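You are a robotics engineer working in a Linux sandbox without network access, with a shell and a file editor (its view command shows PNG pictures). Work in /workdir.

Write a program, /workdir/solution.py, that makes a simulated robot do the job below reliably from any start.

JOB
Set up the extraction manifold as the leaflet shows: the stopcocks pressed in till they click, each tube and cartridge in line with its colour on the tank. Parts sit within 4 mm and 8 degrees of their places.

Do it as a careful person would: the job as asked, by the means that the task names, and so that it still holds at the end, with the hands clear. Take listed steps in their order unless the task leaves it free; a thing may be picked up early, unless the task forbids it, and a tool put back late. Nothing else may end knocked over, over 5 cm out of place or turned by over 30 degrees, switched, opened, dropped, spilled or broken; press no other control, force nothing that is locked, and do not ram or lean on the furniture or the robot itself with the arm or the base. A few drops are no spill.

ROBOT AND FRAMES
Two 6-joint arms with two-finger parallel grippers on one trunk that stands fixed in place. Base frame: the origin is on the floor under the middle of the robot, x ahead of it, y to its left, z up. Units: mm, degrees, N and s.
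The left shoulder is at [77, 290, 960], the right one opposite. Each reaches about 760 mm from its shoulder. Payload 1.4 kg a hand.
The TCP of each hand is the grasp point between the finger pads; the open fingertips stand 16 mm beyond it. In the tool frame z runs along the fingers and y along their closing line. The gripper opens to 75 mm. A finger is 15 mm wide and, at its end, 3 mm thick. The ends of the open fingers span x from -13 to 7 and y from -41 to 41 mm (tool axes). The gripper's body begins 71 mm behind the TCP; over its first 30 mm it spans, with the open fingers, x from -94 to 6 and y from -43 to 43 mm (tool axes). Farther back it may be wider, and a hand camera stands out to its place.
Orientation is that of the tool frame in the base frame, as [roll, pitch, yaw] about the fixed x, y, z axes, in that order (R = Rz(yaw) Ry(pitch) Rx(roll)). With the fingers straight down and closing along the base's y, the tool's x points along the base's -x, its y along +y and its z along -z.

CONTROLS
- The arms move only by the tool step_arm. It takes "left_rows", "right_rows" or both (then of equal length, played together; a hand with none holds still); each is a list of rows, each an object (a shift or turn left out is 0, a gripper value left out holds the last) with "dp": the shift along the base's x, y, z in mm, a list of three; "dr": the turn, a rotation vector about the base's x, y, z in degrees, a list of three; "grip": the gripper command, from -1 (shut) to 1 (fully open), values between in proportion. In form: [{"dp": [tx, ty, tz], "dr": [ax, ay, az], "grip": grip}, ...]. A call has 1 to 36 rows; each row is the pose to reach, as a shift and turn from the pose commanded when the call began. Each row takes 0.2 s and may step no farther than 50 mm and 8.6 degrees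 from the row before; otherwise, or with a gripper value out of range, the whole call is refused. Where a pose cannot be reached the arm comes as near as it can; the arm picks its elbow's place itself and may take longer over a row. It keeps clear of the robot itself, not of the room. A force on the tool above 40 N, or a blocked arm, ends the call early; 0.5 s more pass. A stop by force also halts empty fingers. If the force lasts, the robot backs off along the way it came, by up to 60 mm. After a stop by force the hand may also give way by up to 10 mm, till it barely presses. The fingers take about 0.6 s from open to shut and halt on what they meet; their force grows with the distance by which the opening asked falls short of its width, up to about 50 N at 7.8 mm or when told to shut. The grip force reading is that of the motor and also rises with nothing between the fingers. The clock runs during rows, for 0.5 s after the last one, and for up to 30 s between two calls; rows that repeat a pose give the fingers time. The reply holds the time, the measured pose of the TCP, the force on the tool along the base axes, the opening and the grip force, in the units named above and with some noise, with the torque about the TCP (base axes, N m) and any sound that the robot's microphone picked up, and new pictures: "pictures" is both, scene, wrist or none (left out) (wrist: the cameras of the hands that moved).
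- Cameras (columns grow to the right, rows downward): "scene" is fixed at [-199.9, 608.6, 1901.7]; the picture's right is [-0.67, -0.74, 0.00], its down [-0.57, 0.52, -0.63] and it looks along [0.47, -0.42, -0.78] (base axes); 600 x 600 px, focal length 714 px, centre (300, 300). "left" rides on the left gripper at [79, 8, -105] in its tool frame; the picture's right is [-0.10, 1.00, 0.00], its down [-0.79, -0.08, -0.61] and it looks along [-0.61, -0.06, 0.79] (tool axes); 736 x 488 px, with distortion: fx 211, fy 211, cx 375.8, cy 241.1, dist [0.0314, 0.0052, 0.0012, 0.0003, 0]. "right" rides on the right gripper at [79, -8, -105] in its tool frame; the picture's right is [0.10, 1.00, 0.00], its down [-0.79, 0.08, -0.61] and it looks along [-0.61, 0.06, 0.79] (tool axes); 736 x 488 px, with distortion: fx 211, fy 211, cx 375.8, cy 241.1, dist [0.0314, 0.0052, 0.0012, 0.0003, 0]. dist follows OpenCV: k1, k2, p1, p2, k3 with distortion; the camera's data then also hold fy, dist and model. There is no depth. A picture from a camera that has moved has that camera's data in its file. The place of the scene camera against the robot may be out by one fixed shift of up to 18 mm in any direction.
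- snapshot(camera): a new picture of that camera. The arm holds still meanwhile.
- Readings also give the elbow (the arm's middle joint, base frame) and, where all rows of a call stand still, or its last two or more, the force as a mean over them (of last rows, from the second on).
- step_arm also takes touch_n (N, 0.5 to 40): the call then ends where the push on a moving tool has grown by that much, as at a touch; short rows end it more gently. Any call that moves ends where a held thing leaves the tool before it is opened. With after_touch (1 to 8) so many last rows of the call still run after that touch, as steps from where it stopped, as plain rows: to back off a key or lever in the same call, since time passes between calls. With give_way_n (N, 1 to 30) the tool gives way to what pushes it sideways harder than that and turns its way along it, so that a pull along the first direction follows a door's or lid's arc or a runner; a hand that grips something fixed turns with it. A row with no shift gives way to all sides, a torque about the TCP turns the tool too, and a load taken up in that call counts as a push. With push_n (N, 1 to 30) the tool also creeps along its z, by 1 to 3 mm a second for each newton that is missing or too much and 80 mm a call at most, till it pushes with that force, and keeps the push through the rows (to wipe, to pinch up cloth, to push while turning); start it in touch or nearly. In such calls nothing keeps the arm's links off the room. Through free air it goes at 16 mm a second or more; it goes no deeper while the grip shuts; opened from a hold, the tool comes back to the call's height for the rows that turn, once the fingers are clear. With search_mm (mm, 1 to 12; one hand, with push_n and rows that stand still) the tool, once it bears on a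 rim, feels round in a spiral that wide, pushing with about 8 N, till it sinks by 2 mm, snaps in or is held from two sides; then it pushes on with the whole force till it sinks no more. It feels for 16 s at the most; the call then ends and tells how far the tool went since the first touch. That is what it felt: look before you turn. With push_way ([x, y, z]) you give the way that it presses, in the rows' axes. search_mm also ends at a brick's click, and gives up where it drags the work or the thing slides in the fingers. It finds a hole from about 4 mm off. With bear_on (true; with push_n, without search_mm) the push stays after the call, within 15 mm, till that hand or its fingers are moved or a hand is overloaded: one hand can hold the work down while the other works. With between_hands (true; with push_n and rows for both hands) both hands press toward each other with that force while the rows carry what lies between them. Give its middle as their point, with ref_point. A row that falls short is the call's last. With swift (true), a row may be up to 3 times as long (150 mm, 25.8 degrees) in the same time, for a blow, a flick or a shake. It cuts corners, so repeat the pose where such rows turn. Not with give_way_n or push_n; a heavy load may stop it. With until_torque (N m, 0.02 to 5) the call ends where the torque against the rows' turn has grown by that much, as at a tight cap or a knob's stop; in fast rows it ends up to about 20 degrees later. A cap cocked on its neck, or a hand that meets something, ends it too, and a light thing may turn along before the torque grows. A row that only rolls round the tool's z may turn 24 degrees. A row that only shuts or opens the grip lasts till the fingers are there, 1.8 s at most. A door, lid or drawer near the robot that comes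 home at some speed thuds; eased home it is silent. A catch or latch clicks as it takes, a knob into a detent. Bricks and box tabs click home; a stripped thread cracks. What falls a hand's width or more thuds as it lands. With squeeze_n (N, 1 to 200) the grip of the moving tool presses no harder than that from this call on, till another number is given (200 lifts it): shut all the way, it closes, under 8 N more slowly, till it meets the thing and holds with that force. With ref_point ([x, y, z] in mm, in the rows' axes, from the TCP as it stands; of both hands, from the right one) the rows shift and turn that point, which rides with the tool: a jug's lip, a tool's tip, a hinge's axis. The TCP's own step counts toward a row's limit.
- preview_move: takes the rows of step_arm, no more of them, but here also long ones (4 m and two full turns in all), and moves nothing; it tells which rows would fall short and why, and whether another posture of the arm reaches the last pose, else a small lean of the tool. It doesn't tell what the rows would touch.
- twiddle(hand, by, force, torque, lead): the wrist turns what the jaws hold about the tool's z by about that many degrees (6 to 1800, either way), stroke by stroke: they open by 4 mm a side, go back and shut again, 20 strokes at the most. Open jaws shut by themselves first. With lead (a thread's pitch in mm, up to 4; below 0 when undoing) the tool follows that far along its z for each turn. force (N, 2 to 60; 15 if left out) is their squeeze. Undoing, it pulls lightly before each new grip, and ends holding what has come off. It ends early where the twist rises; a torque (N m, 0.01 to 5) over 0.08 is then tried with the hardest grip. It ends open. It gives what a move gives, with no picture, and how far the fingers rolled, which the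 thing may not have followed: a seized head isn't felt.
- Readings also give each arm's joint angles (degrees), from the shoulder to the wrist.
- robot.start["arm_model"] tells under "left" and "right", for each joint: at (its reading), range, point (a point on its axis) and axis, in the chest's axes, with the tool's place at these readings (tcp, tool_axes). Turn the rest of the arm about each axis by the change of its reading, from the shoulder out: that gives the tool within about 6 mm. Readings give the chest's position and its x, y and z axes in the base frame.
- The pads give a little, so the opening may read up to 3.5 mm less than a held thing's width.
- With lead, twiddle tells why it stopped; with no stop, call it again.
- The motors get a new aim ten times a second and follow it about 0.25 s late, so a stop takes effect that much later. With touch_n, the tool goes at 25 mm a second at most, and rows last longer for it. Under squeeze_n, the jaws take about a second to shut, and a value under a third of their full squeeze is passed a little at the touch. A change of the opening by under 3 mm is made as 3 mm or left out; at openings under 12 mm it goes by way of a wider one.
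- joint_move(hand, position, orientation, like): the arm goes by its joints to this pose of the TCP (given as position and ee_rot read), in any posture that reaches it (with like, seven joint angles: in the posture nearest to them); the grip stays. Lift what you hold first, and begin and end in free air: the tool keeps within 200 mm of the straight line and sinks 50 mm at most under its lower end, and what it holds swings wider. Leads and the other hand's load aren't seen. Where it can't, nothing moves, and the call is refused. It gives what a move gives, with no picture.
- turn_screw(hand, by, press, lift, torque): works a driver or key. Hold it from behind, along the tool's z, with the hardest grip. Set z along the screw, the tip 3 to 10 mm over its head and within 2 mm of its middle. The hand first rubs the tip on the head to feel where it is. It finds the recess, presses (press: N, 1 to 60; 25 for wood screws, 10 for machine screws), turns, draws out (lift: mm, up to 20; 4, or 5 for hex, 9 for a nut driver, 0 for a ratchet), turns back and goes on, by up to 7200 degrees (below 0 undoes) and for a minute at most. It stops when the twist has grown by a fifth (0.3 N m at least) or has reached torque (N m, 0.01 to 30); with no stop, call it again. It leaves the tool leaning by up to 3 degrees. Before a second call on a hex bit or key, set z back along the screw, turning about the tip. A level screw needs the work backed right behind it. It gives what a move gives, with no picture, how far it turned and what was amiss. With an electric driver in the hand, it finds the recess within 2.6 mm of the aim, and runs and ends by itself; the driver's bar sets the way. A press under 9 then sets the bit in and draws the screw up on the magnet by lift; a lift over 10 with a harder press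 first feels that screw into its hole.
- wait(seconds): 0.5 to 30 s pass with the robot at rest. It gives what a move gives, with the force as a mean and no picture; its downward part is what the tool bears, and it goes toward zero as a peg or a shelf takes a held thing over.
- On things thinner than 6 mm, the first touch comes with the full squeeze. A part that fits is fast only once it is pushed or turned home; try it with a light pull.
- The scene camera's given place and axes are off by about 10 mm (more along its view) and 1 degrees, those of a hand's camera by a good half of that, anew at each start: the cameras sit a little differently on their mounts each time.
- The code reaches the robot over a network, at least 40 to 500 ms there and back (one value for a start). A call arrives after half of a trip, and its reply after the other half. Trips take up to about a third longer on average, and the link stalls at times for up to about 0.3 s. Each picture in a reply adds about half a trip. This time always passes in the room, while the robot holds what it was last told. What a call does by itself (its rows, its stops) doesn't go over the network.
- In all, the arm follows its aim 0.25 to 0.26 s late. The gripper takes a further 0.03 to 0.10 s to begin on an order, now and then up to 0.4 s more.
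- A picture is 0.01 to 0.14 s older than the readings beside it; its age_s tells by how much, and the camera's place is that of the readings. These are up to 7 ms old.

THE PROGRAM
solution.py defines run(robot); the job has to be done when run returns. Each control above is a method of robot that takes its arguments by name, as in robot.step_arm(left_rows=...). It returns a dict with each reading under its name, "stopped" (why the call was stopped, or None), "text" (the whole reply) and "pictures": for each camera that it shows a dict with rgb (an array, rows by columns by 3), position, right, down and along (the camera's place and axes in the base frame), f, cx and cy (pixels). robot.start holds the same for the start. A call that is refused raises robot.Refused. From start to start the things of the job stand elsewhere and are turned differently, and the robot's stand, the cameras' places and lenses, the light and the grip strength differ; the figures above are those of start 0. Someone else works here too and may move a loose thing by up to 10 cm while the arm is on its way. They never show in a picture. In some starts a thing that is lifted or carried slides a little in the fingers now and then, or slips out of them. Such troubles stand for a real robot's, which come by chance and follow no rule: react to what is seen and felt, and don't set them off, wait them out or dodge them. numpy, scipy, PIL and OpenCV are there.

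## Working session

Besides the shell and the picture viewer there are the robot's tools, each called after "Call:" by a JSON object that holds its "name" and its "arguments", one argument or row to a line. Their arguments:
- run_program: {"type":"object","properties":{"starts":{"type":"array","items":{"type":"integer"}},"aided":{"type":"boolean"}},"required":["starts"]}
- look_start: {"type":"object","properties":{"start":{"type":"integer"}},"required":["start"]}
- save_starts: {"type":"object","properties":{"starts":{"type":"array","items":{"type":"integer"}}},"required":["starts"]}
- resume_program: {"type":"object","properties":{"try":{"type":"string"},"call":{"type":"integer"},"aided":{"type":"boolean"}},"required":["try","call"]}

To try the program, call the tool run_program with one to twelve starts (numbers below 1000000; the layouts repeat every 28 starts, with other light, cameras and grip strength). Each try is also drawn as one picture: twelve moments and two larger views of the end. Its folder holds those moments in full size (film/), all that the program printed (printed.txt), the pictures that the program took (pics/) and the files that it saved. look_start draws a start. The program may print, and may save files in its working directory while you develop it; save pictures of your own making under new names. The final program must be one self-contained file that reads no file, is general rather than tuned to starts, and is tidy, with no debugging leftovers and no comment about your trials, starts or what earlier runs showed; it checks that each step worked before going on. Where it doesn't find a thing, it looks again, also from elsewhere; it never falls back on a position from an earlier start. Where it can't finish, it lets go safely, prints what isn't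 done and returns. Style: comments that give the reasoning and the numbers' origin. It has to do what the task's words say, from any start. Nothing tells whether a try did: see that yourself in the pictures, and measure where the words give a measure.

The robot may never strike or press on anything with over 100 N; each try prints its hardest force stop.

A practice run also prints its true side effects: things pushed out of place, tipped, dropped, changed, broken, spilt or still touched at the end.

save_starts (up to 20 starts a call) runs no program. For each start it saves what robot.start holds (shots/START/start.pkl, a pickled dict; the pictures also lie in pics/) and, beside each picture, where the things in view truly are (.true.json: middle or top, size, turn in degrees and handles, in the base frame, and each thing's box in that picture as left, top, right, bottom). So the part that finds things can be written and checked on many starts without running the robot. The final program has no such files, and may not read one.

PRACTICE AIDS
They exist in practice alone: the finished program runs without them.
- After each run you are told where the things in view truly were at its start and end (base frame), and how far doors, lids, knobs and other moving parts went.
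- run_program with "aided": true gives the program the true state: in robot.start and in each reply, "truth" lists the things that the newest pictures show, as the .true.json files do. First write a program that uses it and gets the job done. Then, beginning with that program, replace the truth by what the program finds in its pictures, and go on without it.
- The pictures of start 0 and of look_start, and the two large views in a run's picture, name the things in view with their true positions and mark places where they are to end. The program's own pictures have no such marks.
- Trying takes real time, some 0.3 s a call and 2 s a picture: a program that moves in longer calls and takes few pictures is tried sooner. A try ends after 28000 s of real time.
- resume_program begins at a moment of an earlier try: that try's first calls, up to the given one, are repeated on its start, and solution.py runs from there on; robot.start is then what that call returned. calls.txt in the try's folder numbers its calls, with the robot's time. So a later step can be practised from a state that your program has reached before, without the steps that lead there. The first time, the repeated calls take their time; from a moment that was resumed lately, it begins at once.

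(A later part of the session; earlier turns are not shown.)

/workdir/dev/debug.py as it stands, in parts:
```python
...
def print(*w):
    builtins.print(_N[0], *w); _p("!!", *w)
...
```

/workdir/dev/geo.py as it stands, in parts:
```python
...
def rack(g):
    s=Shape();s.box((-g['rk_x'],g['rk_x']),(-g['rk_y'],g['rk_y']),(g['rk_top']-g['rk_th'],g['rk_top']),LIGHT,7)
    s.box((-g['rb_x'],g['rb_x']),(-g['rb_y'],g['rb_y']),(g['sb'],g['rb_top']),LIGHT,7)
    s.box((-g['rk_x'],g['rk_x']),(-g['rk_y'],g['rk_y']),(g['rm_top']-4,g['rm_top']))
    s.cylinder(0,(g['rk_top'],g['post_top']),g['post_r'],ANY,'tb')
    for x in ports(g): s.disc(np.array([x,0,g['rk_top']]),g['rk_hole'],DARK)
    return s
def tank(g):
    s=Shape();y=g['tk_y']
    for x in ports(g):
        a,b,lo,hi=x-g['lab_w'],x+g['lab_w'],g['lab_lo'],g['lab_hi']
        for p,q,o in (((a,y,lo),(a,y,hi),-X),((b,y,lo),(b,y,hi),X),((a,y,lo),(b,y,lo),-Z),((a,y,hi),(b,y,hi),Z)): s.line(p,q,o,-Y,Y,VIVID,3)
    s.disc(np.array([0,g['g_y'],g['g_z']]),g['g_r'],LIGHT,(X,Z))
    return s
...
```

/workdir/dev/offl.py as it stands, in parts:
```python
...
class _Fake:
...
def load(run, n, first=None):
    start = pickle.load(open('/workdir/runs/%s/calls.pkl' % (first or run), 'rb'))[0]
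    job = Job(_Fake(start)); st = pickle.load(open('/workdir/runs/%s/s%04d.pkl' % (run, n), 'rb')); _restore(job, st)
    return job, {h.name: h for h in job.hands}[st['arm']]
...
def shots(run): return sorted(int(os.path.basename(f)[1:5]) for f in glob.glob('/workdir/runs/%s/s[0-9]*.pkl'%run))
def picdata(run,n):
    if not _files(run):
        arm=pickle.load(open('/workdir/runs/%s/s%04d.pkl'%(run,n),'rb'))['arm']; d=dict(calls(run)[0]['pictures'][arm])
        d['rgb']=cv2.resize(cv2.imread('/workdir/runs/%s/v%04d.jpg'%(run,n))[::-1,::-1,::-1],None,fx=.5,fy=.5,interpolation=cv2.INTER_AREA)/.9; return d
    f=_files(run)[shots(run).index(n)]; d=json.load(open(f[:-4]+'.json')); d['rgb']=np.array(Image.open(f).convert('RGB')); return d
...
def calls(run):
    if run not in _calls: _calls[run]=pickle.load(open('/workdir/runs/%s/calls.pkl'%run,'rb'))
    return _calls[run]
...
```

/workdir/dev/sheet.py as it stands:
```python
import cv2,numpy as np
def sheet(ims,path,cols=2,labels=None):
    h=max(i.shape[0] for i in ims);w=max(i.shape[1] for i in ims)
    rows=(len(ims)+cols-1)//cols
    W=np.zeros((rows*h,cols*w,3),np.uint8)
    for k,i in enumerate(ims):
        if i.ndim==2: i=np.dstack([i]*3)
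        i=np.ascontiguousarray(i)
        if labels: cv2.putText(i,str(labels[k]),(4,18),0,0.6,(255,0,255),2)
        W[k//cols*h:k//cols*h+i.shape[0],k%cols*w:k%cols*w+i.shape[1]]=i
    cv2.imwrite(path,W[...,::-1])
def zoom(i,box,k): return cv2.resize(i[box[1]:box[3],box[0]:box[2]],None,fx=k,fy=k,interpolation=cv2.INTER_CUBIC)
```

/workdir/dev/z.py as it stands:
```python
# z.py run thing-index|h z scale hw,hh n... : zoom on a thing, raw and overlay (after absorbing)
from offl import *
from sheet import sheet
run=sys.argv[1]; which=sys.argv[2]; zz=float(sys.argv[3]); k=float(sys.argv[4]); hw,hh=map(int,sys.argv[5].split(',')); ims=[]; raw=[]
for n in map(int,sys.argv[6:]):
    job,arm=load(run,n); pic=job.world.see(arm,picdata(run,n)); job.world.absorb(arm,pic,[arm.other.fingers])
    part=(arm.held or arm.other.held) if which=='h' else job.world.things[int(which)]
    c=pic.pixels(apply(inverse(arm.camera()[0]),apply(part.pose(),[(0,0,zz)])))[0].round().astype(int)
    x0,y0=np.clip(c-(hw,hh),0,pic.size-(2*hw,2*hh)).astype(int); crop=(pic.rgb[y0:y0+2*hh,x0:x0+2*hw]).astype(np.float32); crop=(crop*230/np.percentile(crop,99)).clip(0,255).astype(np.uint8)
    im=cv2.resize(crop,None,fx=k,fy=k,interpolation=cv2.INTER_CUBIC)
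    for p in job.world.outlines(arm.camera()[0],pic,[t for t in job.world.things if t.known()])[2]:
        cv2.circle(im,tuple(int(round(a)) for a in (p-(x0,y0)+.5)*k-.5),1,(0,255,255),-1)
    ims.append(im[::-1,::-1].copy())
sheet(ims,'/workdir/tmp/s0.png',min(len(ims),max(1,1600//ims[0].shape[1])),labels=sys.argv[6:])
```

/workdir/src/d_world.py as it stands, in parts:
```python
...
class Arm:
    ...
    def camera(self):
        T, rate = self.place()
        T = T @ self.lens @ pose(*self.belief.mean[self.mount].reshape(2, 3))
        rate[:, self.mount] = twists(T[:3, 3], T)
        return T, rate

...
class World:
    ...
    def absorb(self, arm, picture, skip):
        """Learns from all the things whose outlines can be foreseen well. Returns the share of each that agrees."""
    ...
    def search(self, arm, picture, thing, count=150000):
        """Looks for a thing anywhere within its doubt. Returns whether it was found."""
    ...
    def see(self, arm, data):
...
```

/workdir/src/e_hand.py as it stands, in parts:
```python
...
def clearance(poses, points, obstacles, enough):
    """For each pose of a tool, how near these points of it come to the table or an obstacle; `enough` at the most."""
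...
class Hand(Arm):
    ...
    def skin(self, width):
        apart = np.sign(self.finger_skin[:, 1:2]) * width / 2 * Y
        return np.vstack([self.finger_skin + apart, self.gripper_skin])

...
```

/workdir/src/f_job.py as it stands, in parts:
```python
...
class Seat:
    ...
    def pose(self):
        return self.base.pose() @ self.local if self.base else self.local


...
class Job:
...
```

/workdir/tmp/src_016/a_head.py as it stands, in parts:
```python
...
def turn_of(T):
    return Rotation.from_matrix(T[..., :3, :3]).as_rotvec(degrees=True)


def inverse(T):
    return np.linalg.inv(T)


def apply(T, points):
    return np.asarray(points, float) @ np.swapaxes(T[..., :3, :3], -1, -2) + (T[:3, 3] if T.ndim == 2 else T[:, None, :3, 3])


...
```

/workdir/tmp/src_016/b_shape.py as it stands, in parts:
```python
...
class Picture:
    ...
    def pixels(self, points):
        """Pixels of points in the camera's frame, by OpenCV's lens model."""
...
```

View /workdir/tmp/s0.png

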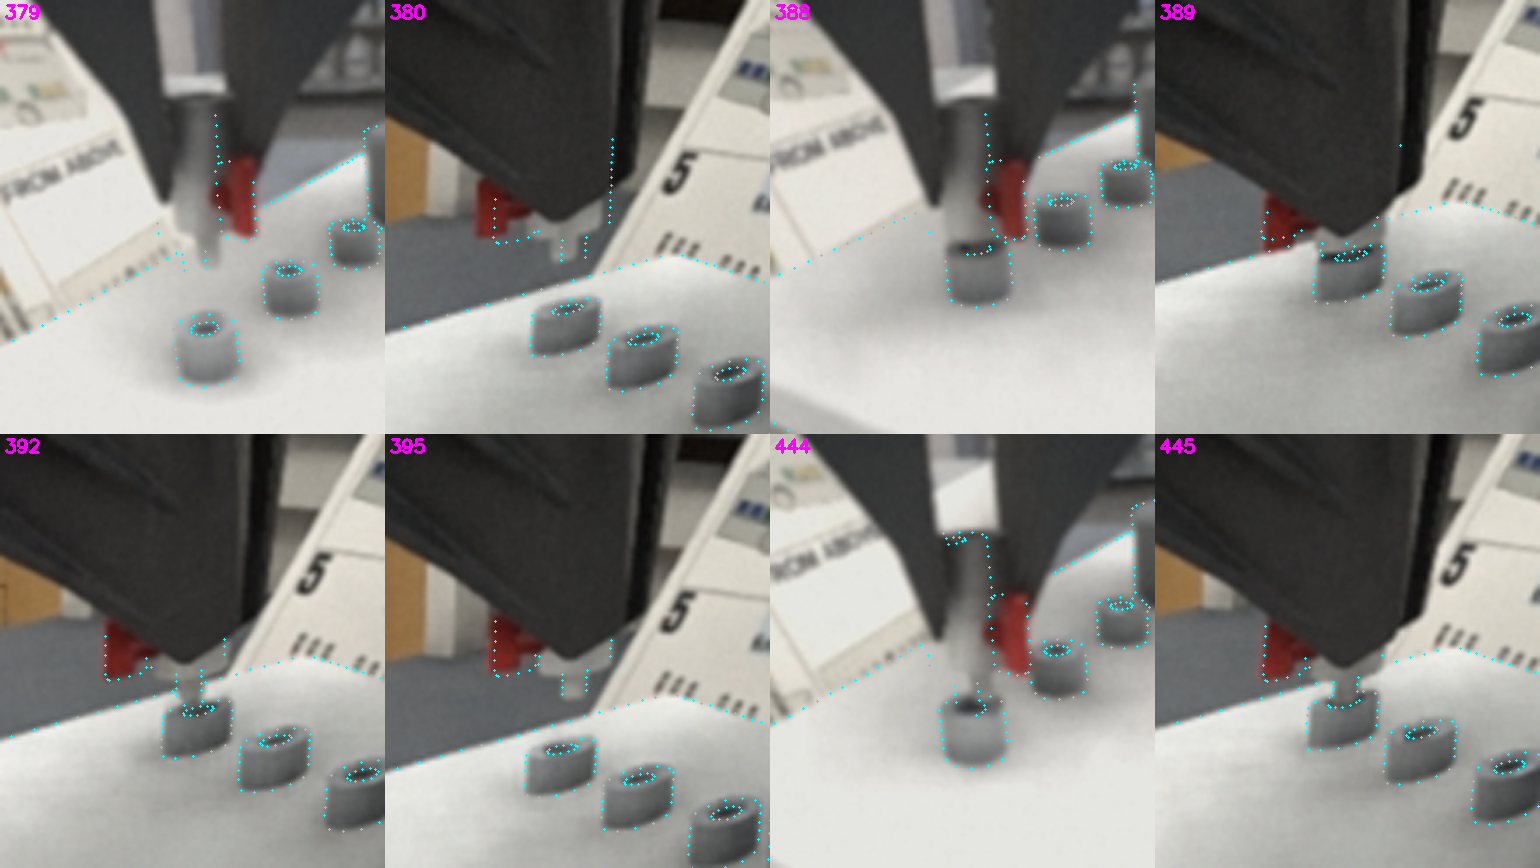

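```bash
cd /workdir/dev; export OMP_NUM_THREADS=1 OPENBLAS_NUM_THREADS=1; python z.py 020_start65 15 16 4.5 44,50 363 366 369 371 2>&1 | tail -3
cat > t25.py <<'E'
# held part against the tool, at the first look after each pick and at the last look while held
from offl import *
rows={}
for run in sys.argv[1:]:
    start=calls(run)[0]; job=Job(_Fake(start)) if False else None
    prev=None; first=None
    for n in shots(run):
        st=pickle.load(open('/workdir/runs/%s/s%04d.pkl'%(run,n),'rb'))
        cur=None
        for i,(par,d) in enumerate(st['things']):
            if i>=7 and isinstance(par,str): cur=(i,par,n)
        if prev and (not cur or cur[0]!=prev[0]):
            job,arm=load(run,prev[2]); part=job.world.things[prev[0]]; T=inverse(part.parent.pose())@part.pose()
            g=apply(T,part.height*Z); tip=T[:3,3]
            rows.setdefault(part.name,[]).append((run[-2:],prev[2],prev[1][0],g[1],tip[1],np.degrees(np.arcsin(T[1,2]))))
        prev=cur
for k,v in rows.items():
    a=np.array([r[3:] for r in v]); print(k,len(a),'grip y, tip y, lean: mean',a.mean(0),'sd',a.std(0),'mad',1.48*np.median(abs(a-np.median(a,0)),0))
    for h in 'lr':
        b=np.array([r[3:] for r in v if r[2]==h]); 
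        if len(b): print('   ',h,len(b),b.mean(0),b.std(0))
    if k in('stopcock','cartridge'):
        for run in dict.fromkeys(r[0] for r in v): print('  ',run,' '.join('%s%.1f'%(r[2],r[4]) for r in v if r[0]==run))
E
python t25.py $(cd ../runs; ls -d 020_*)
```

```text
rack 13 grip y, tip y, lean: mean [ 0.19 -0.08  0.15] sd [0.41 0.47 0.21] mad [0.34 0.36 0.11]
    r 13 [ 0.19 -0.08  0.15] [0.41 0.47 0.21]
tube 74 grip y, tip y, lean: mean [-0.25 -0.03 -0.14] sd [0.39 0.39 0.29] mad [0.35 0.34 0.29]
    l 74 [-0.25 -0.03 -0.14] [0.39 0.39 0.29]
lid 12 grip y, tip y, lean: mean [-0.09 -0.14  0.05] sd [0.2  0.17 0.1 ] mad [0.13 0.23 0.11]
    l 12 [-0.09 -0.14  0.05] [0.2  0.17 0.1 ]
stopcock 76 grip y, tip y, lean: mean [0.18 0.11 0.15] sd [0.54 0.56 0.62] mad [0.39 0.39 0.52]
    l 25 [-0.01  0.03 -0.08] [0.71 0.8  0.67]
    r 51 [0.27 0.15 0.26] [0.4  0.38 0.56]
   58 l0.3 l0.2 l-0.2 l0.4 r-0.5 l0.2 r-0.5 r-0.3
   60 r-0.1 l-0.1 r0.2 r-0.0 r0.2 r0.2 r-0.3
   62 l0.0 l0.3 l-0.8 r0.9 r0.7 l-1.0 r0.4 r0.5
   65 l3.4
   68 l-0.2 l-0.2 r0.3 r0.4 r0.6 r0.4
   71 l-0.3 r-0.1 r0.2 l0.5 r-0.1 r-0.2 r0.1
   72 r0.3 r-0.9 r-0.3 r-0.3 r-0.5 r-0.4
   73 l-0.5 r0.2 l-1.0 r0.2 r0.1 r0.1 r0.1
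   74 l0.1 r0.3 r0.9 r0.5 r0.3 r0.5
   76 l-0.1 l-0.2 l-0.2 l-0.4 r-0.1 r0.2 r-0.1
   77 r0.9 r0.3 r0.5 r0.8 r0.3 r-0.0
   83 l0.1 l-0.0 r0.3 l0.5 r0.1 r0.3 r0.4
cartridge 58 grip y, tip y, lean: mean [0.19 0.11 0.07] sd [0.74 0.93 0.64] mad [0.85 0.96 0.52]
    r 58 [0.19 0.11 0.07] [0.74 0.93 0.64]
   58 r-1.9 r-1.0 r-0.7 r-1.2 r-2.0 r0.1
   60 r-2.0
   62 r-0.1 r1.6 r-0.6 r0.3 r0.8 r1.2
   68 r1.4 r2.5 r1.2
   71 r0.3 r-0.9 r-0.6 r-0.7 r-0.2 r1.0
   72 r-0.4 r0.2 r0.2 r-1.1 r0.2 r-1.6
   73 r-0.0 r-0.2 r0.2 r0.1 r0.5 r0.3
   74 r-0.7 r0.6 r0.9 r0.8 r-0.2 r1.3
   76 r0.7 r1.0 r0.8 r1.0 r1.5 r-0.1
   77 r0.7 r-0.7 r0.1 r-0.0 r0.6 r1.6
   83 r-0.4 r-0.2 r1.1 r-0.4 r0.2 r-0.6
```

View /workdir/tmp/s0.png

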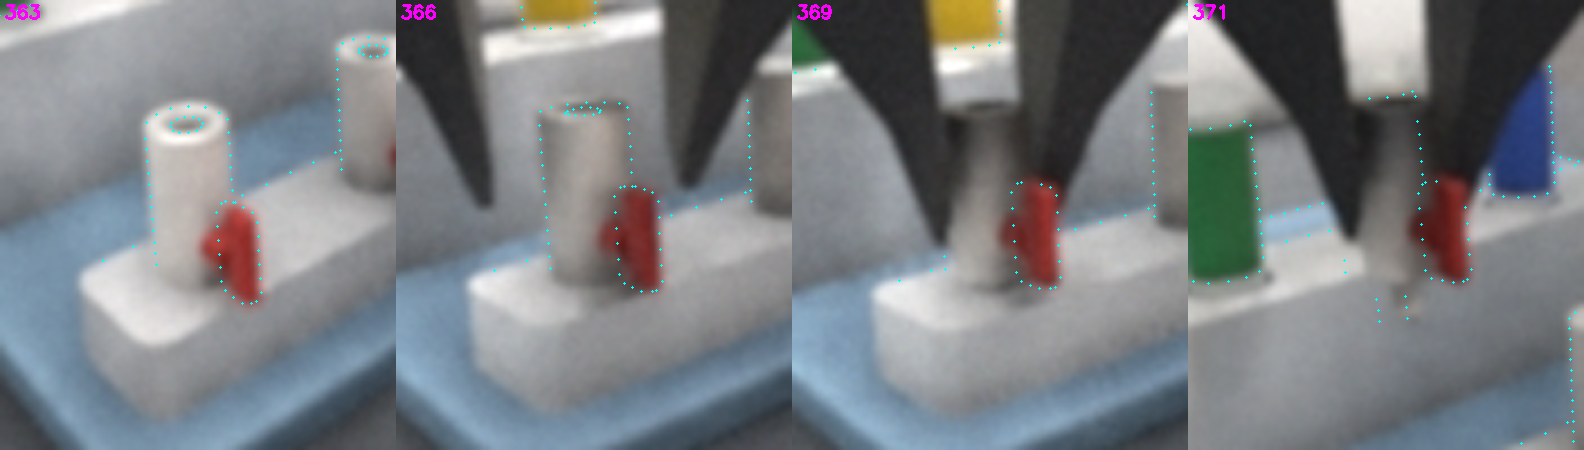

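```bash
cd /workdir; f() { awk -v a=$2 -v b=$3 '$1>=a && $1<=b' runs/020_start$1/log.txt | grep '^[0-9]* \* \|!!\|JUMP\|EXTRA' | cut -c1-150; }; echo 68; f 68 150 480; echo 74; f 74 25 260 | head -40; echo 83; f 83 290 345
```

```text
68
155 * lower tube 9.0 [ 1.6 -1.3 20.6 -0.3 -0.4  0. ] [-5.   3.4  0.3]
182 * lower tube 9.0 [ 0.3 -2.4 18.5 -1.  -0.2 -0. ] [-0.9  2.9  4.3]
202 * lower tube 9.0 [-0.2 -1.  18.8 -0.5 -0.1 -0.2] [-5.8  4.5  3. ]
229 * lower tube 9.0 [-0.2 -0.2 19.8 -0.2  0.3 -0.1] [-4.   3.5  2.6]
239 * watch right [458.8 131.9 903.1] (60, 50)
240   JUMP l scene [ 0. -1.  0.  0.  0.  0.]
255 * lower tube 3.0 [-0.4 -0.1  2.8  0.  -0.1 -0.1] [-0.1  0.5  1.4]
256   JUMP l scene [0. 1. 0. 0. 0. 0.]
258 * lower tube 0.8 [-0.6  0.6  0.   0.  -0.1  0.1] [-2.   0.   0.5]
258 * lower tube 0.8 [ 0.  0.  0.  0. -0.  0.] [-2.   0.   0.5]
260 * release lid  rack [ 1.9 -1.5 -1.2 -0.  -0.2 -0.2] real 660 cpu 69
260 !! Setback: the tube does not go in
260 * plan tube 14 left (30, 45) spin 0.0 fall 0 room [8.  0.6] slack [186.3  36.8]
264   JUMP l scene [ 0. -1.  0.  0.  0.  0.]
271 * pick tube 15.1 [-0.3 -0.1  0.3 -0.1  0.1 -0. ]
272 * watch right [ 485.5 -166.6  889.9] (-14, 50)
300 * lower tube 3.0 [-0.7 -1.7 20.9 -0.3  0.2 -0.1] [-5.8  3.5  1.3]
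301   JUMP l scene [1. 0. 0. 0. 0. 0.]
319 * lower tube 3.0 [-0.2 -1.4 21.2 -0.4 -0.1 -0.3] [-3.4  2.5  0.9]
338 * lower tube 3.0 [ 0.3 -0.5 21.  -0.4  0.2 -0. ] [-4.   2.7  1.5]
339   JUMP l scene [1. 0. 0. 0. 0. 0.]
358 * lower tube 3.0 [ 0.2 -2.3 20.9 -0.6 -0.1 -0.3] [-5.   3.8  1.9]
380 * lower tube 3.0 [-0.3 -1.8 20.1 -0.8 -0.1 -0.3] [-4.8  3.8  2.2]
381   JUMP l scene [2. 1. 1. 0. 0. 0.]
399 * lower tube 3.0 [-0.1 -0.8 21.1 -0.4  0.   0. ] [-5.5  4.5  1.7]
409 * watch right [458.  133.  901.9] (60, 50)
410   JUMP l scene [ 0. -1.  0.  0.  0.  0.]
424 * lower tube 3.0 [-0.1 -0.4  3.5 -0.1  0.1 -0. ] [-0.6  0.1  1.2]
427 * lower tube 0.8 [ 0.4  0.4  0.9 -0.2  0.   0.2] [ 0.2 -0.   1.7]
427 * lower tube 0.8 [ 0.   0.   0.9 -0.   0.   0. ] [ 0.2 -0.   1.7]
429 * release lid  rack [ 0.8 -1.2 -1.2 -0.1 -0.2  0. ] real 1036 cpu 96
429 !! Setback: the tube does not go in
429 * plan tube 14 left (30, 45) spin 0.0 fall 0 room [8.  0.7] slack [188.6  38.3]
435   JUMP l scene [0. 1. 0. 0. 0. 0.]
437 * pick tube 15.1 [ 0.4 -0.2 -0.9 -0.4  0.5 -0.2]
438 * watch right [ 483.7 -167.4  889.4] (-14, 50)
445   JUMP r scene [ 0.  1. -1.  0.  0.  0.]
458 * lower tube 3.0 [-0.2 -1.8 18.5 -0.7  0.1 -0.4] [-6.3  4.5  3.2]
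477 * lower tube 3.0 [-0.9 -0.7  3.3 -0.4  0.2  0. ] [-2.5  1.4  0.5]
478   JUMP l scene [1. 0. 0. 0. 0. 0.]
480 * lower tube 0.8 [-0.   0.6  1.1 -0.   0.1  0.3] [-1.9  1.   0.6]
74
32 * pick rack 12.9 [-2.1  0.2  0.3 -0.1 -1.  -0.1]
34 * watch left [431.3 110.6 978.5] (-30, 50)
40   JUMP r scene [-4. -1.  1.  0.  0.  0.]
43   JUMP r scene [-2. -2.  1.  0.  0.  0.]
43   JUMP r rack [ 2.9 -7.9  2.2 -5.6 -2.1  0. ]
44   JUMP l rack [-3.2  8.7 -3.7  3.8  1.4  0. ]
46   JUMP r scene [ 2. -2. -1.  0.  0.  0.]
46   JUMP r rack [ 3.1 -8.2  1.7 -4.7 -1.8 -0. ]
58 * lower rack 6.0 [  0.3  -0.2 117.   -0.2  -0.3   0.2] [-3.4 -2.3 -2.2]
59   JUMP r scene [-3. -1.  1.  0.  0.  0.]
65   JUMP r scene [-2. -2.  0.  0.  0.  0.]
77 * lower rack 6.0 [  1.4  -0.2 116.5  -0.2  -0.7  -0.2] [ 0.5  1.  -1.2]
93 * lower rack 6.0 [  0.2  -0.1 115.8  -0.2  -0.5   0. ] [-2.4 -1.7 -2.4]
110 * lower rack 6.0 [  1.6  -0.  115.7  -0.2  -0.8  -0.1] [ 0.2  0.3 -2. ]
130 * lower rack 6.0 [  1.7   0.3 115.3   0.   -0.8  -0.1] [-2.1 -1.3 -1.7]
147 * lower rack 6.0 [  1.    0.4 115.6  -0.2  -0.8   0.1] [-0.9 -0.3 -2.1]
156   JUMP r scene [ 3.  0. -3.  0.  0.  0.]
174 * lower rack 3.0 [ 2.7 -1.5  6.8 -0.3 -0.9 -0.1] [ 0.2  0.3 -2.6]
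175   JUMP r scene [ 1. -3. -3.  0.  0.  0.]
181   JUMP r scene [ 2.  2. -3.  0.  0.  0.]
199 * lower rack 3.0 [ 1.5 -0.4  6.2 -0.3 -0.5  0.1] [ 0.4 -0.1 -2.8]
200   JUMP r scene [ 3.  3. -3.  0.  0.  0.]
205 * lower rack 0.8 [ 1.4 -0.3  4.7 -0.2 -0.5  0.2] [ 1.3  0.4 -2.2]
213 * lower rack 0.8 [-5.7 -0.2  3.4  0.2  0.4 -0.1] [ 1.2  0.3 -0.2]
215 * release lid  rack  real 539 cpu 52
215 !! Setback: the rack does not go in
215 * plan rack 7 right (110, 50) spin 0.0 fall 3 room [8.  2.1] slack [190.1  33.4]
217   JUMP r scene [ 1. -3.  0.  0.  0.  0.]
217 !! Setback: the rack is not where it should be
219 * search r rack True [ 540.5 -277.   747.4] -88.2
221 * search r rack True [ 540.3 -278.2  747.6] -88.3
221 * plan rack 7 right (110, 50) spin 0.0 fall 3 room [8.  2.1] slack [193.9  33.3]
223   JUMP r scene [ 1. -2. -2.  0.  0.  0.]
229 * pick rack 12.9 [-1.4  0.1  1.9  0.2 -1.1  0. ]
230 * watch left [428.7 109.1 975.8] (-30, 50)
236   JUMP r scene [-2. -1.  2.  0.  0.  0.]
245   JUMP r scene [ 0. -5.  2.  0.  0.  0.]
248   JUMP r scene [ 0. -4.  2.  0.  0.  0.]
83
294   JUMP l scene [ 0. -1.  0.  0.  0.  0.]
297   JUMP l scene [ 1.  1. -1.  0.  0.  0.]
309 * lower tube 9.0 [-0.3 -0.3  9.7 -0.1  0.2  0.2] [ 0.4 -0.4  0.4]
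312 * lower tube 6.8 [-0.2  0.3  6.3 -0.1  0.  -0. ] [ 2.1 -0.6  0.4]
314 * release lid  rack [-0.5 -0.6 -1.1 -0.  -0.2  0. ] real 788 cpu 91
315   JUMP l scene [-1.  0.  0.  0.  0.  0.]
316 * plan lid 8 left (80, 40) spin 0.0 fall 0 room [8. 8.] slack [263.8  44.7]
320 !! Setback: the lid is not where it should be
323 * search l lid True [438.2 370.3 747.7] -101.2
325 * search l lid True [438.2 371.  747.6] -101.1
325 * plan lid 8 left (80, 40) spin 0.0 fall 0 room [8. 8.] slack [234.4  44.9]
334 * pick lid 23.1 [-0.7  0.1  0.4 -0.1  0.2  0.4]
335 * watch right [424.4 -22.8 980.7] (31, 50)
```

```bash
cd /workdir/dev; export OMP_NUM_THREADS=1 OPENBLAS_NUM_THREADS=1; awk '$1>=283 && $1<=303' ../runs/020_start68/log.txt | cut -c1-175; python z.py 020_start68 h 45 2.6 75,110 284 285 301 302 2>&1 | tail -3
```

```text
283     step l 4 [1.8 0.1 5.1] [-0.6 -0.2  0.2]  -> [563.8, -18.9, 913.6] F [0.6, -0.4, -1.7] w 14.9 57.1 
284   look l jump [-0.7 -1.   0.1] cartrB 1.00 rack 0.76 tube* 1.00 stopc 0.46 cartr 0.74 held [-0.3  0.1 -0.5 -0.  -0.   0. ]
285   look r jump [-0.  0.  0.] tank 0.99 cartrB 0.96 rack 0.68 tube* 1.00 cartr 0.57 held [ 0.1  0.1 -0.1 -0.   0.1  0. ]
286     step l 3 [-0.9  2.  -0.3] [-0.   0.4  0.3]  -> [563.5, -16.8, 914.2] F [3.4, -2.6, 1.1] w 14.9 57.4 
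287   look l jump [-0.5 -0.6 -0.2] cartrB 1.00 rack 0.78 tube* 1.00 stopc 0.59 cartr 0.68 held [-0.2  0.   0.2  0.1  0.   0. ]
288   look r jump [ 0.1  0.1 -0. ] tank 0.99 cartrB 0.96 rack 0.68 tube* 0.95 cartr 0.61 held [-0.1 -0.  -0.1 -0.1  0.2 -0. ]
289     step l 3 [-0.1  0.1 -2.5] [-0.   0.  -0.1]  -> [562.6, -15.8, 911.5] F [3.1, -2.4, 0.5] w 14.9 57.4 
290     step l 3 [ 0.5 -0.8 -2.5] [-0.1 -0.1 -0.1]  -> [563.6, -16.6, 911.0] F [1.5, -1.2, 0.8] w 14.9 56.9 
291     step l 3 [-0.4 -0.3 -2.5] [-0. -0. -0.]  -> [563.2, -17.6, 909.6] F [1.5, -1.0, 1.4] w 14.9 57.2 
292     step l 3 [-0.2  0.3 -2.5] [ 0.   0.  -0.1]  -> [563.0, -17.6, 906.9] F [1.0, 0.4, 1.1] w 14.9 57.2 
293     step l 3 [-0.1  0.2 -2.5] [ 0.   0.  -0.1]  -> [562.3, -17.4, 904.1] F [0.3, -0.3, 0.2] w 14.9 57.1 
294     step l 3 [ 0.3 -0.  -2.5] [ 0.   0.  -0.1]  -> [563.3, -17.9, 902.3] F [-3.8, 2.6, -0.4] w 14.9 57.4 
295     step l 3 [-0.5  0.2 -2.5] [ 0.   0.1 -0. ]  -> [563.1, -17.2, 901.2] F [-0.9, -0.8, 0.8] w 14.9 56.9 
296     step l 3 [-0.4 -0.3 -2.5] [-0.   0.1 -0. ]  -> [562.7, -17.0, 897.5] F [1.1, -0.4, 0.6] w 14.9 56.6 
297     step l 5 [ -0.   -0.6 -12. ] [ 0.  0. -0.]  -> [562.1, -17.4, 886.1] F [-0.3, 0.7, 1.0] w 14.9 57.0 
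298     step l 5 [  0.3  -0.4 -12. ] [0.1 0.  0. ]  -> [562.6, -17.8, 874.0] F [-0.8, 1.0, 1.1] w 14.9 56.7 
299     step l 5 [ -0.   -0.2 -12. ] [0.1 0.  0. ]  -> [562.0, -19.6, 868.2] F [-6.5, 7.2, 7.4] w 14.9 56.7 
300     step l 3 [0.  0.  5.8] [0. 0. 0.]  -> [562.2, -19.4, 869.9] F [-5.6, 3.9, 1.4] w 14.9 56.8 
300 * lower tube 3.0 [-0.7 -1.7 20.9 -0.3  0.2 -0.1] [-5.8  3.5  1.3]
301   JUMP l scene [1. 0. 0. 0. 0. 0.]
301   look l jump [1.  0.5 0.8] cartrB 0.49 rack 0.72 tube* 1.00 stopc 0.40 cartr 0.79 held [-0.5 -0.6 -0.2 -0.1  0.4 -0. ]
302   look r jump [ 0.   0.1 -0.1] tank 0.96 cartrB 0.94 rack 0.69 tube* 0.81 cartr 0.61 held [-0.9 -0.5  0.  -0.2  0.4 -0. ]
303     step l 9 [-0.2  0.3 42.3] [-0. -0. -0.]  -> [562.6, -19.1, 906.0] F [-2.4, 0.7, -2.1] w 14.9 57.2 
```

View /workdir/tmp/s0.png

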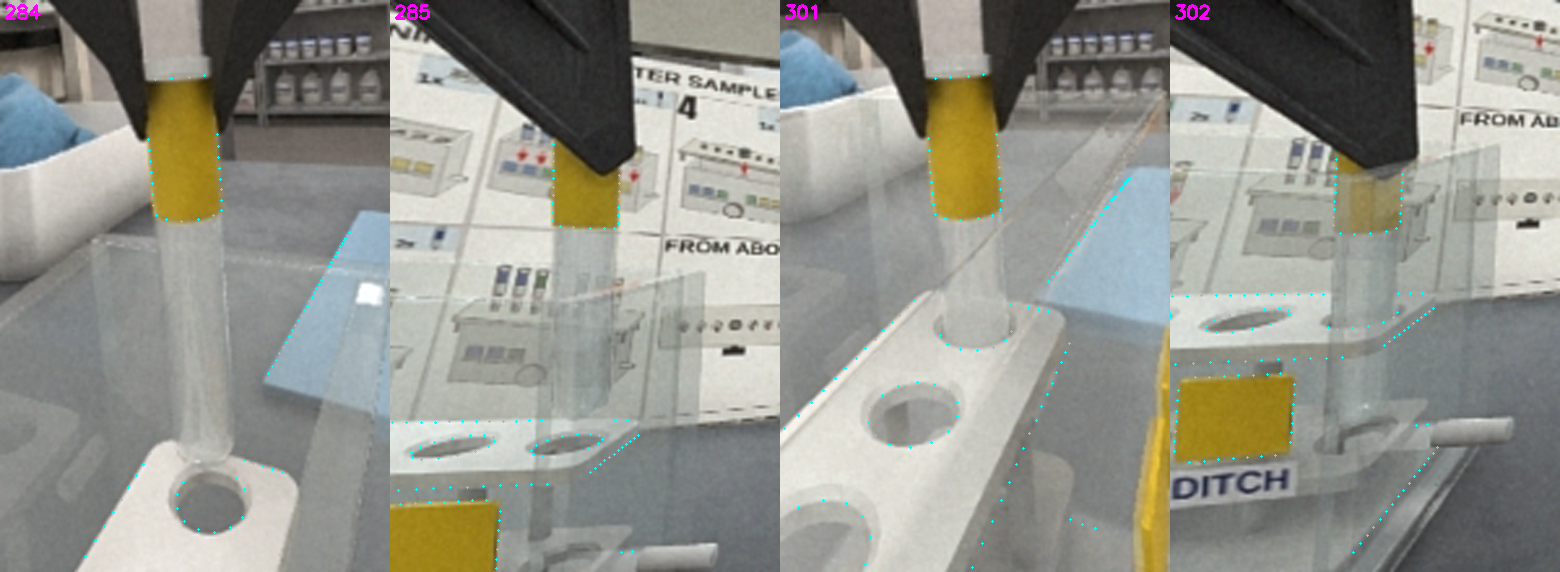

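```bash
cd /workdir; cat > dev/t26.py <<'E'
import re,sys,glob,os
for run in sys.argv[1:]:
    f='/workdir/runs/%s/log.txt'%run
    if not os.path.exists(f): continue
    out=''
    for l in open(f):
        if '* plan tube' in l:
            m=re.search(r'plan tube \d+ (\w)\w+ \((-?\d+), (\d+)\).*fall (\d+) room \[\s*\S+\s+([-\d.]+)',l); out+=' | %s%s,%s f%s r%s:'%m.groups()
        m=re.search(r'\* lower tube (\S+) \[\s*(\S+)\s+(\S+)\s+(\S+)',l)
        if m and float(m.group(1))%1==0 and float(m.group(4))>float(m.group(1))+2.5: out+=' %.0f'%float(m.group(4))
    print(run[4:],out)
E
python dev/t26.py $(cd runs; ls -d 020_* 016_* 013_* 014_*); cat dev/t19.py
```

```text
start20  | l30,45 f0 r1.4: | l80,35 f0 r5.7: | l80,35 f0 r6.1: | l90,35 f0 r8.: | l90,35 f0 r6.1: | l100,40 f6 r1.:
start25  | l0,50 f0 r5.7: | l90,35 f0 r6.9: | l80,30 f0 r6.3: | l90,35 f0 r8.: | l80,25 f0 r6.1: | l100,40 f12 r1.4:
start26  | l30,50 f6 r1.9: | l70,40 f6 r5.3: | l90,40 f0 r6.: | l80,35 f0 r6.7: | l80,30 f0 r5.8: | l100,50 f12 r0.9:
start30  | l40,45 f6 r2.4: | l80,40 f0 r4.9: | l90,40 f0 r5.6: | l80,35 f0 r7.3: | l80,30 f0 r5.5: | l100,45 f12 r0.8:
start48  | l80,40 f6 r2.4: | l80,35 f0 r6.2: | l80,35 f0 r5.8: | l90,35 f0 r8.: | l90,35 f0 r6.: | l100,40 f6 r2.2:
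start53  | l0,55 f0 r5.: | l80,35 f0 r5.9: | l80,35 f0 r6.: | l80,35 f0 r5.9: | l80,25 f0 r5.8: | l100,40 f6 r1.5:
start58  | l30,45 f6 r2.8: | l80,40 f6 r5.9: | l90,40 f0 r5.3: | l80,35 f0 r7.6: | l80,30 f0 r6.1: | l100,50 f12 r1.2:
start60  | l0,60 f6 r6.: | l40,40 f12 r6.4: | l70,40 f6 r5.3: | l80,35 f0 r5.8: | l80,35 f0 r6.: | l100,35 f12 r1.2:
start62  | l80,50 f12 r1.2: | l70,40 f6 r5.2: | l90,40 f0 r5.7: | l80,35 f0 r6.3: | l80,35 f0 r6.6: | l100,40 f6 r2.7:
start65  | l80,45 f6 r1.4: | l90,40 f0 r5.2: | l80,35 f0 r6.: | l90,35 f0 r8.: | l80,35 f0 r6.1: | l100,40 f6 r1.7:
start68  | l30,45 f6 r2.1: 18 18 21 18 19 20 | l30,45 f0 r0.6: 21 21 21 21 20 21 | l30,45 f0 r0.7: 18 | l80,40 f6 r5.9: | l90,40 f0 r5.7: | l70,30 f0 r7.3: | l80,30 f0 r6.2: | l100,40 f6 r2.4:
start71  | l30,50 f6 r1.4: | l80,45 f6 r5.1: | l90,40 f0 r5.7: | l90,35 f0 r8.: | l80,30 f0 r5.7: | l100,40 f6 r1.2:
start72  | l0,35 f0 r5.9: | l20,25 f0 r6.8: | l20,25 f0 r6.8: | l30,20 f0 r6.1: | l20,25 f0 r6.3: | l0,20 f12 r5.7:
start73  | l30,45 f0 r0.6: | l90,40 f0 r5.1: | l80,35 f0 r6.4: | l80,35 f0 r6.5: | l80,30 f0 r6.: | l100,40 f6 r2.4:
start74  | l70,50 f6 r2.: | l70,45 f12 r6.6: | l70,40 f6 r5.4: | l80,35 f0 r5.9: | l80,35 f0 r5.9: | l100,45 f6 r0.3:
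start76  | l80,40 f6 r1.9: | l90,35 f0 r5.9: | l90,35 f0 r5.8: | l90,35 f0 r7.9: | l90,35 f0 r5.9: | l100,35 f12 r1.2:
start77  | l0,50 f0 r6.3: | l0,45 f0 r6.4: | l20,35 f6 r6.3: | l70,30 f0 r6.1: | l20,25 f0 r6.7: | l0,25 f12 r6.:
start83  | l30,50 f6 r1.3: | l70,45 f12 r6.: | l80,40 f6 r6.4: | l90,35 f0 r8.: | l80,30 f0 r6.: | l100,40 f6 r1.5:
from lay import *
def sim(n,shift=(0,0,0),show=True):
    job,cols=layout(n,shift); out=[]
    for name,parts in (('tube',job.tubes),('cartridge',job.cartridges)):
        for k,i in enumerate(cols[name]): parts[i].votes[0,k//2]=1
    for k in range(6): job.tank.votes[k,k//2]=1
    job.survey=job.inspect=lambda:None
    def set_in(parts,seat):
        parts=job.candidates(parts,seat)
        if not job.flaw(parts[0]): return
        part,h,g,spin=job.plan(parts,seat)
        ob=job.world.obstacles(part,*job.hands); P=np.array([part.pose()@spin@g,raised(seat.pose()@g,part.fall)])
        room=clearance(P,h.skin(part.girth+6),ob,7).min(); top=TABLE+TANK_RIM+15
        s=h.slack(np.array([raised(P[0],45),raised(seat.pose()@g,seat.entry+10),raised(P[0],max(0,top-part.pose()[2,3])),raised(seat.pose()@g,max(0,top-seat.pose()[2,3]))]))
        out.append('%s%s%s%d,%d r%.0f s%.0f%s%s'%(part.name[0],(job.world.things.index(part)-9)%6 if part.small else '',h.name[0].upper(),*ht(g),room,s[:2].min(),'/%.0f'%s[2:].min() if s[2:].min()<min(16,s[:2].min()-5) else '',' f%d'%part.fall if part.fall else ''))
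        part.put(seat.base,seat.local,[.1]*6); part.clicked=True
    job.set_in=set_in
    try: job.assemble()
    except Setback as e: out.append('FAIL')
    print('%2d'%n,' | '.join(out[i] for i in (0,1,2,6,8,9,10,13,14,15,16) if i<len(out)),out[-1] if len(out)<20 else '',flush=True)
if __name__=='__main__':
    for n in map(int,sys.argv[1:]): t=time.time(); sim(n)
    print('%.0fs'%(time.time()-t))
```

```bash
cd /workdir/dev; export OMP_NUM_THREADS=1 OPENBLAS_NUM_THREADS=1; cat > t27.py <<'E'
from offl import *
from sheet import sheet
run=sys.argv[1]; ims=[]
for n in map(int,sys.argv[2:]):
    job,arm=load(run,n); pic=job.world.see(arm,picdata(run,n)); job.world.absorb(arm,pic,[arm.other.fingers])
    part=arm.held or arm.other.held; hand=part.parent; back=inverse(arm.camera()[0]); k=7
    a=np.linspace(0,6.28,24); ring=lambda r,x,z:np.c_[x+r*np.cos(a),r*np.sin(a),z+0*a]
    x=part.seat.local[0,3]
    rim=np.vstack([np.c_[np.linspace(60,112,20),np.full(20,s*36),np.full(20,125)] for s in(1,-1)]+[np.c_[np.full(20,112),np.linspace(-36,36,20),np.full(20,125)]])
    P=[(apply(job.rack.pose(),ring(8.65,x,26)),(0,255,255)),(apply(part.pose(),ring(8,0,1)),(255,0,0)),(apply(job.tank.pose(),rim),(0,255,0))]
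    print(n,'finger room',clearance(hand.pose()[None],hand.skin(hand.width),[(job.tank.shape,job.tank.pose())],9),'foot in rack',(inverse(job.rack.pose())@part.pose())[:3,3],turn_of(inverse(job.rack.pose())@part.pose()),'rack in tank',(inverse(job.tank.pose())@job.rack.pose())[:3,3])
    for zz in (5,88):
        c=pic.pixels(apply(back,apply(part.pose(),[(0,0,zz)])))[0].round().astype(int); hw,hh=55,38
        x0,y0=np.clip(c-(hw,hh),0,pic.size-(2*hw,2*hh)).astype(int); crop=pic.rgb[y0:y0+2*hh,x0:x0+2*hw]; lo,hi=np.percentile(crop,(1,99)); crop=((crop-lo)*255/(hi-lo)).clip(0,255).astype(np.uint8)
        im=cv2.resize(crop,None,fx=k,fy=k,interpolation=cv2.INTER_CUBIC)
        for pts,col in P:
            for p in pic.pixels(apply(back,pts)): cv2.circle(im,tuple(int(round(a)) for a in (p-(x0,y0)+.5)*k-.5),1,col,-1)
        ims.append(im[::-1,::-1].copy())
sheet(ims,'/workdir/tmp/s0.png',2)
E
python t27.py 020_start68 302 340
```

```text
302 finger room [1.61] foot in rack [93.66 -0.42 27.76] [-0.49  0.43  0.03] rack in tank [1.45 2.07 6.81]
340 finger room [1.4] foot in rack [94.38  1.   27.37] [-0.28 -0.31  0.04] rack in tank [1.74 2.14 6.89]
```

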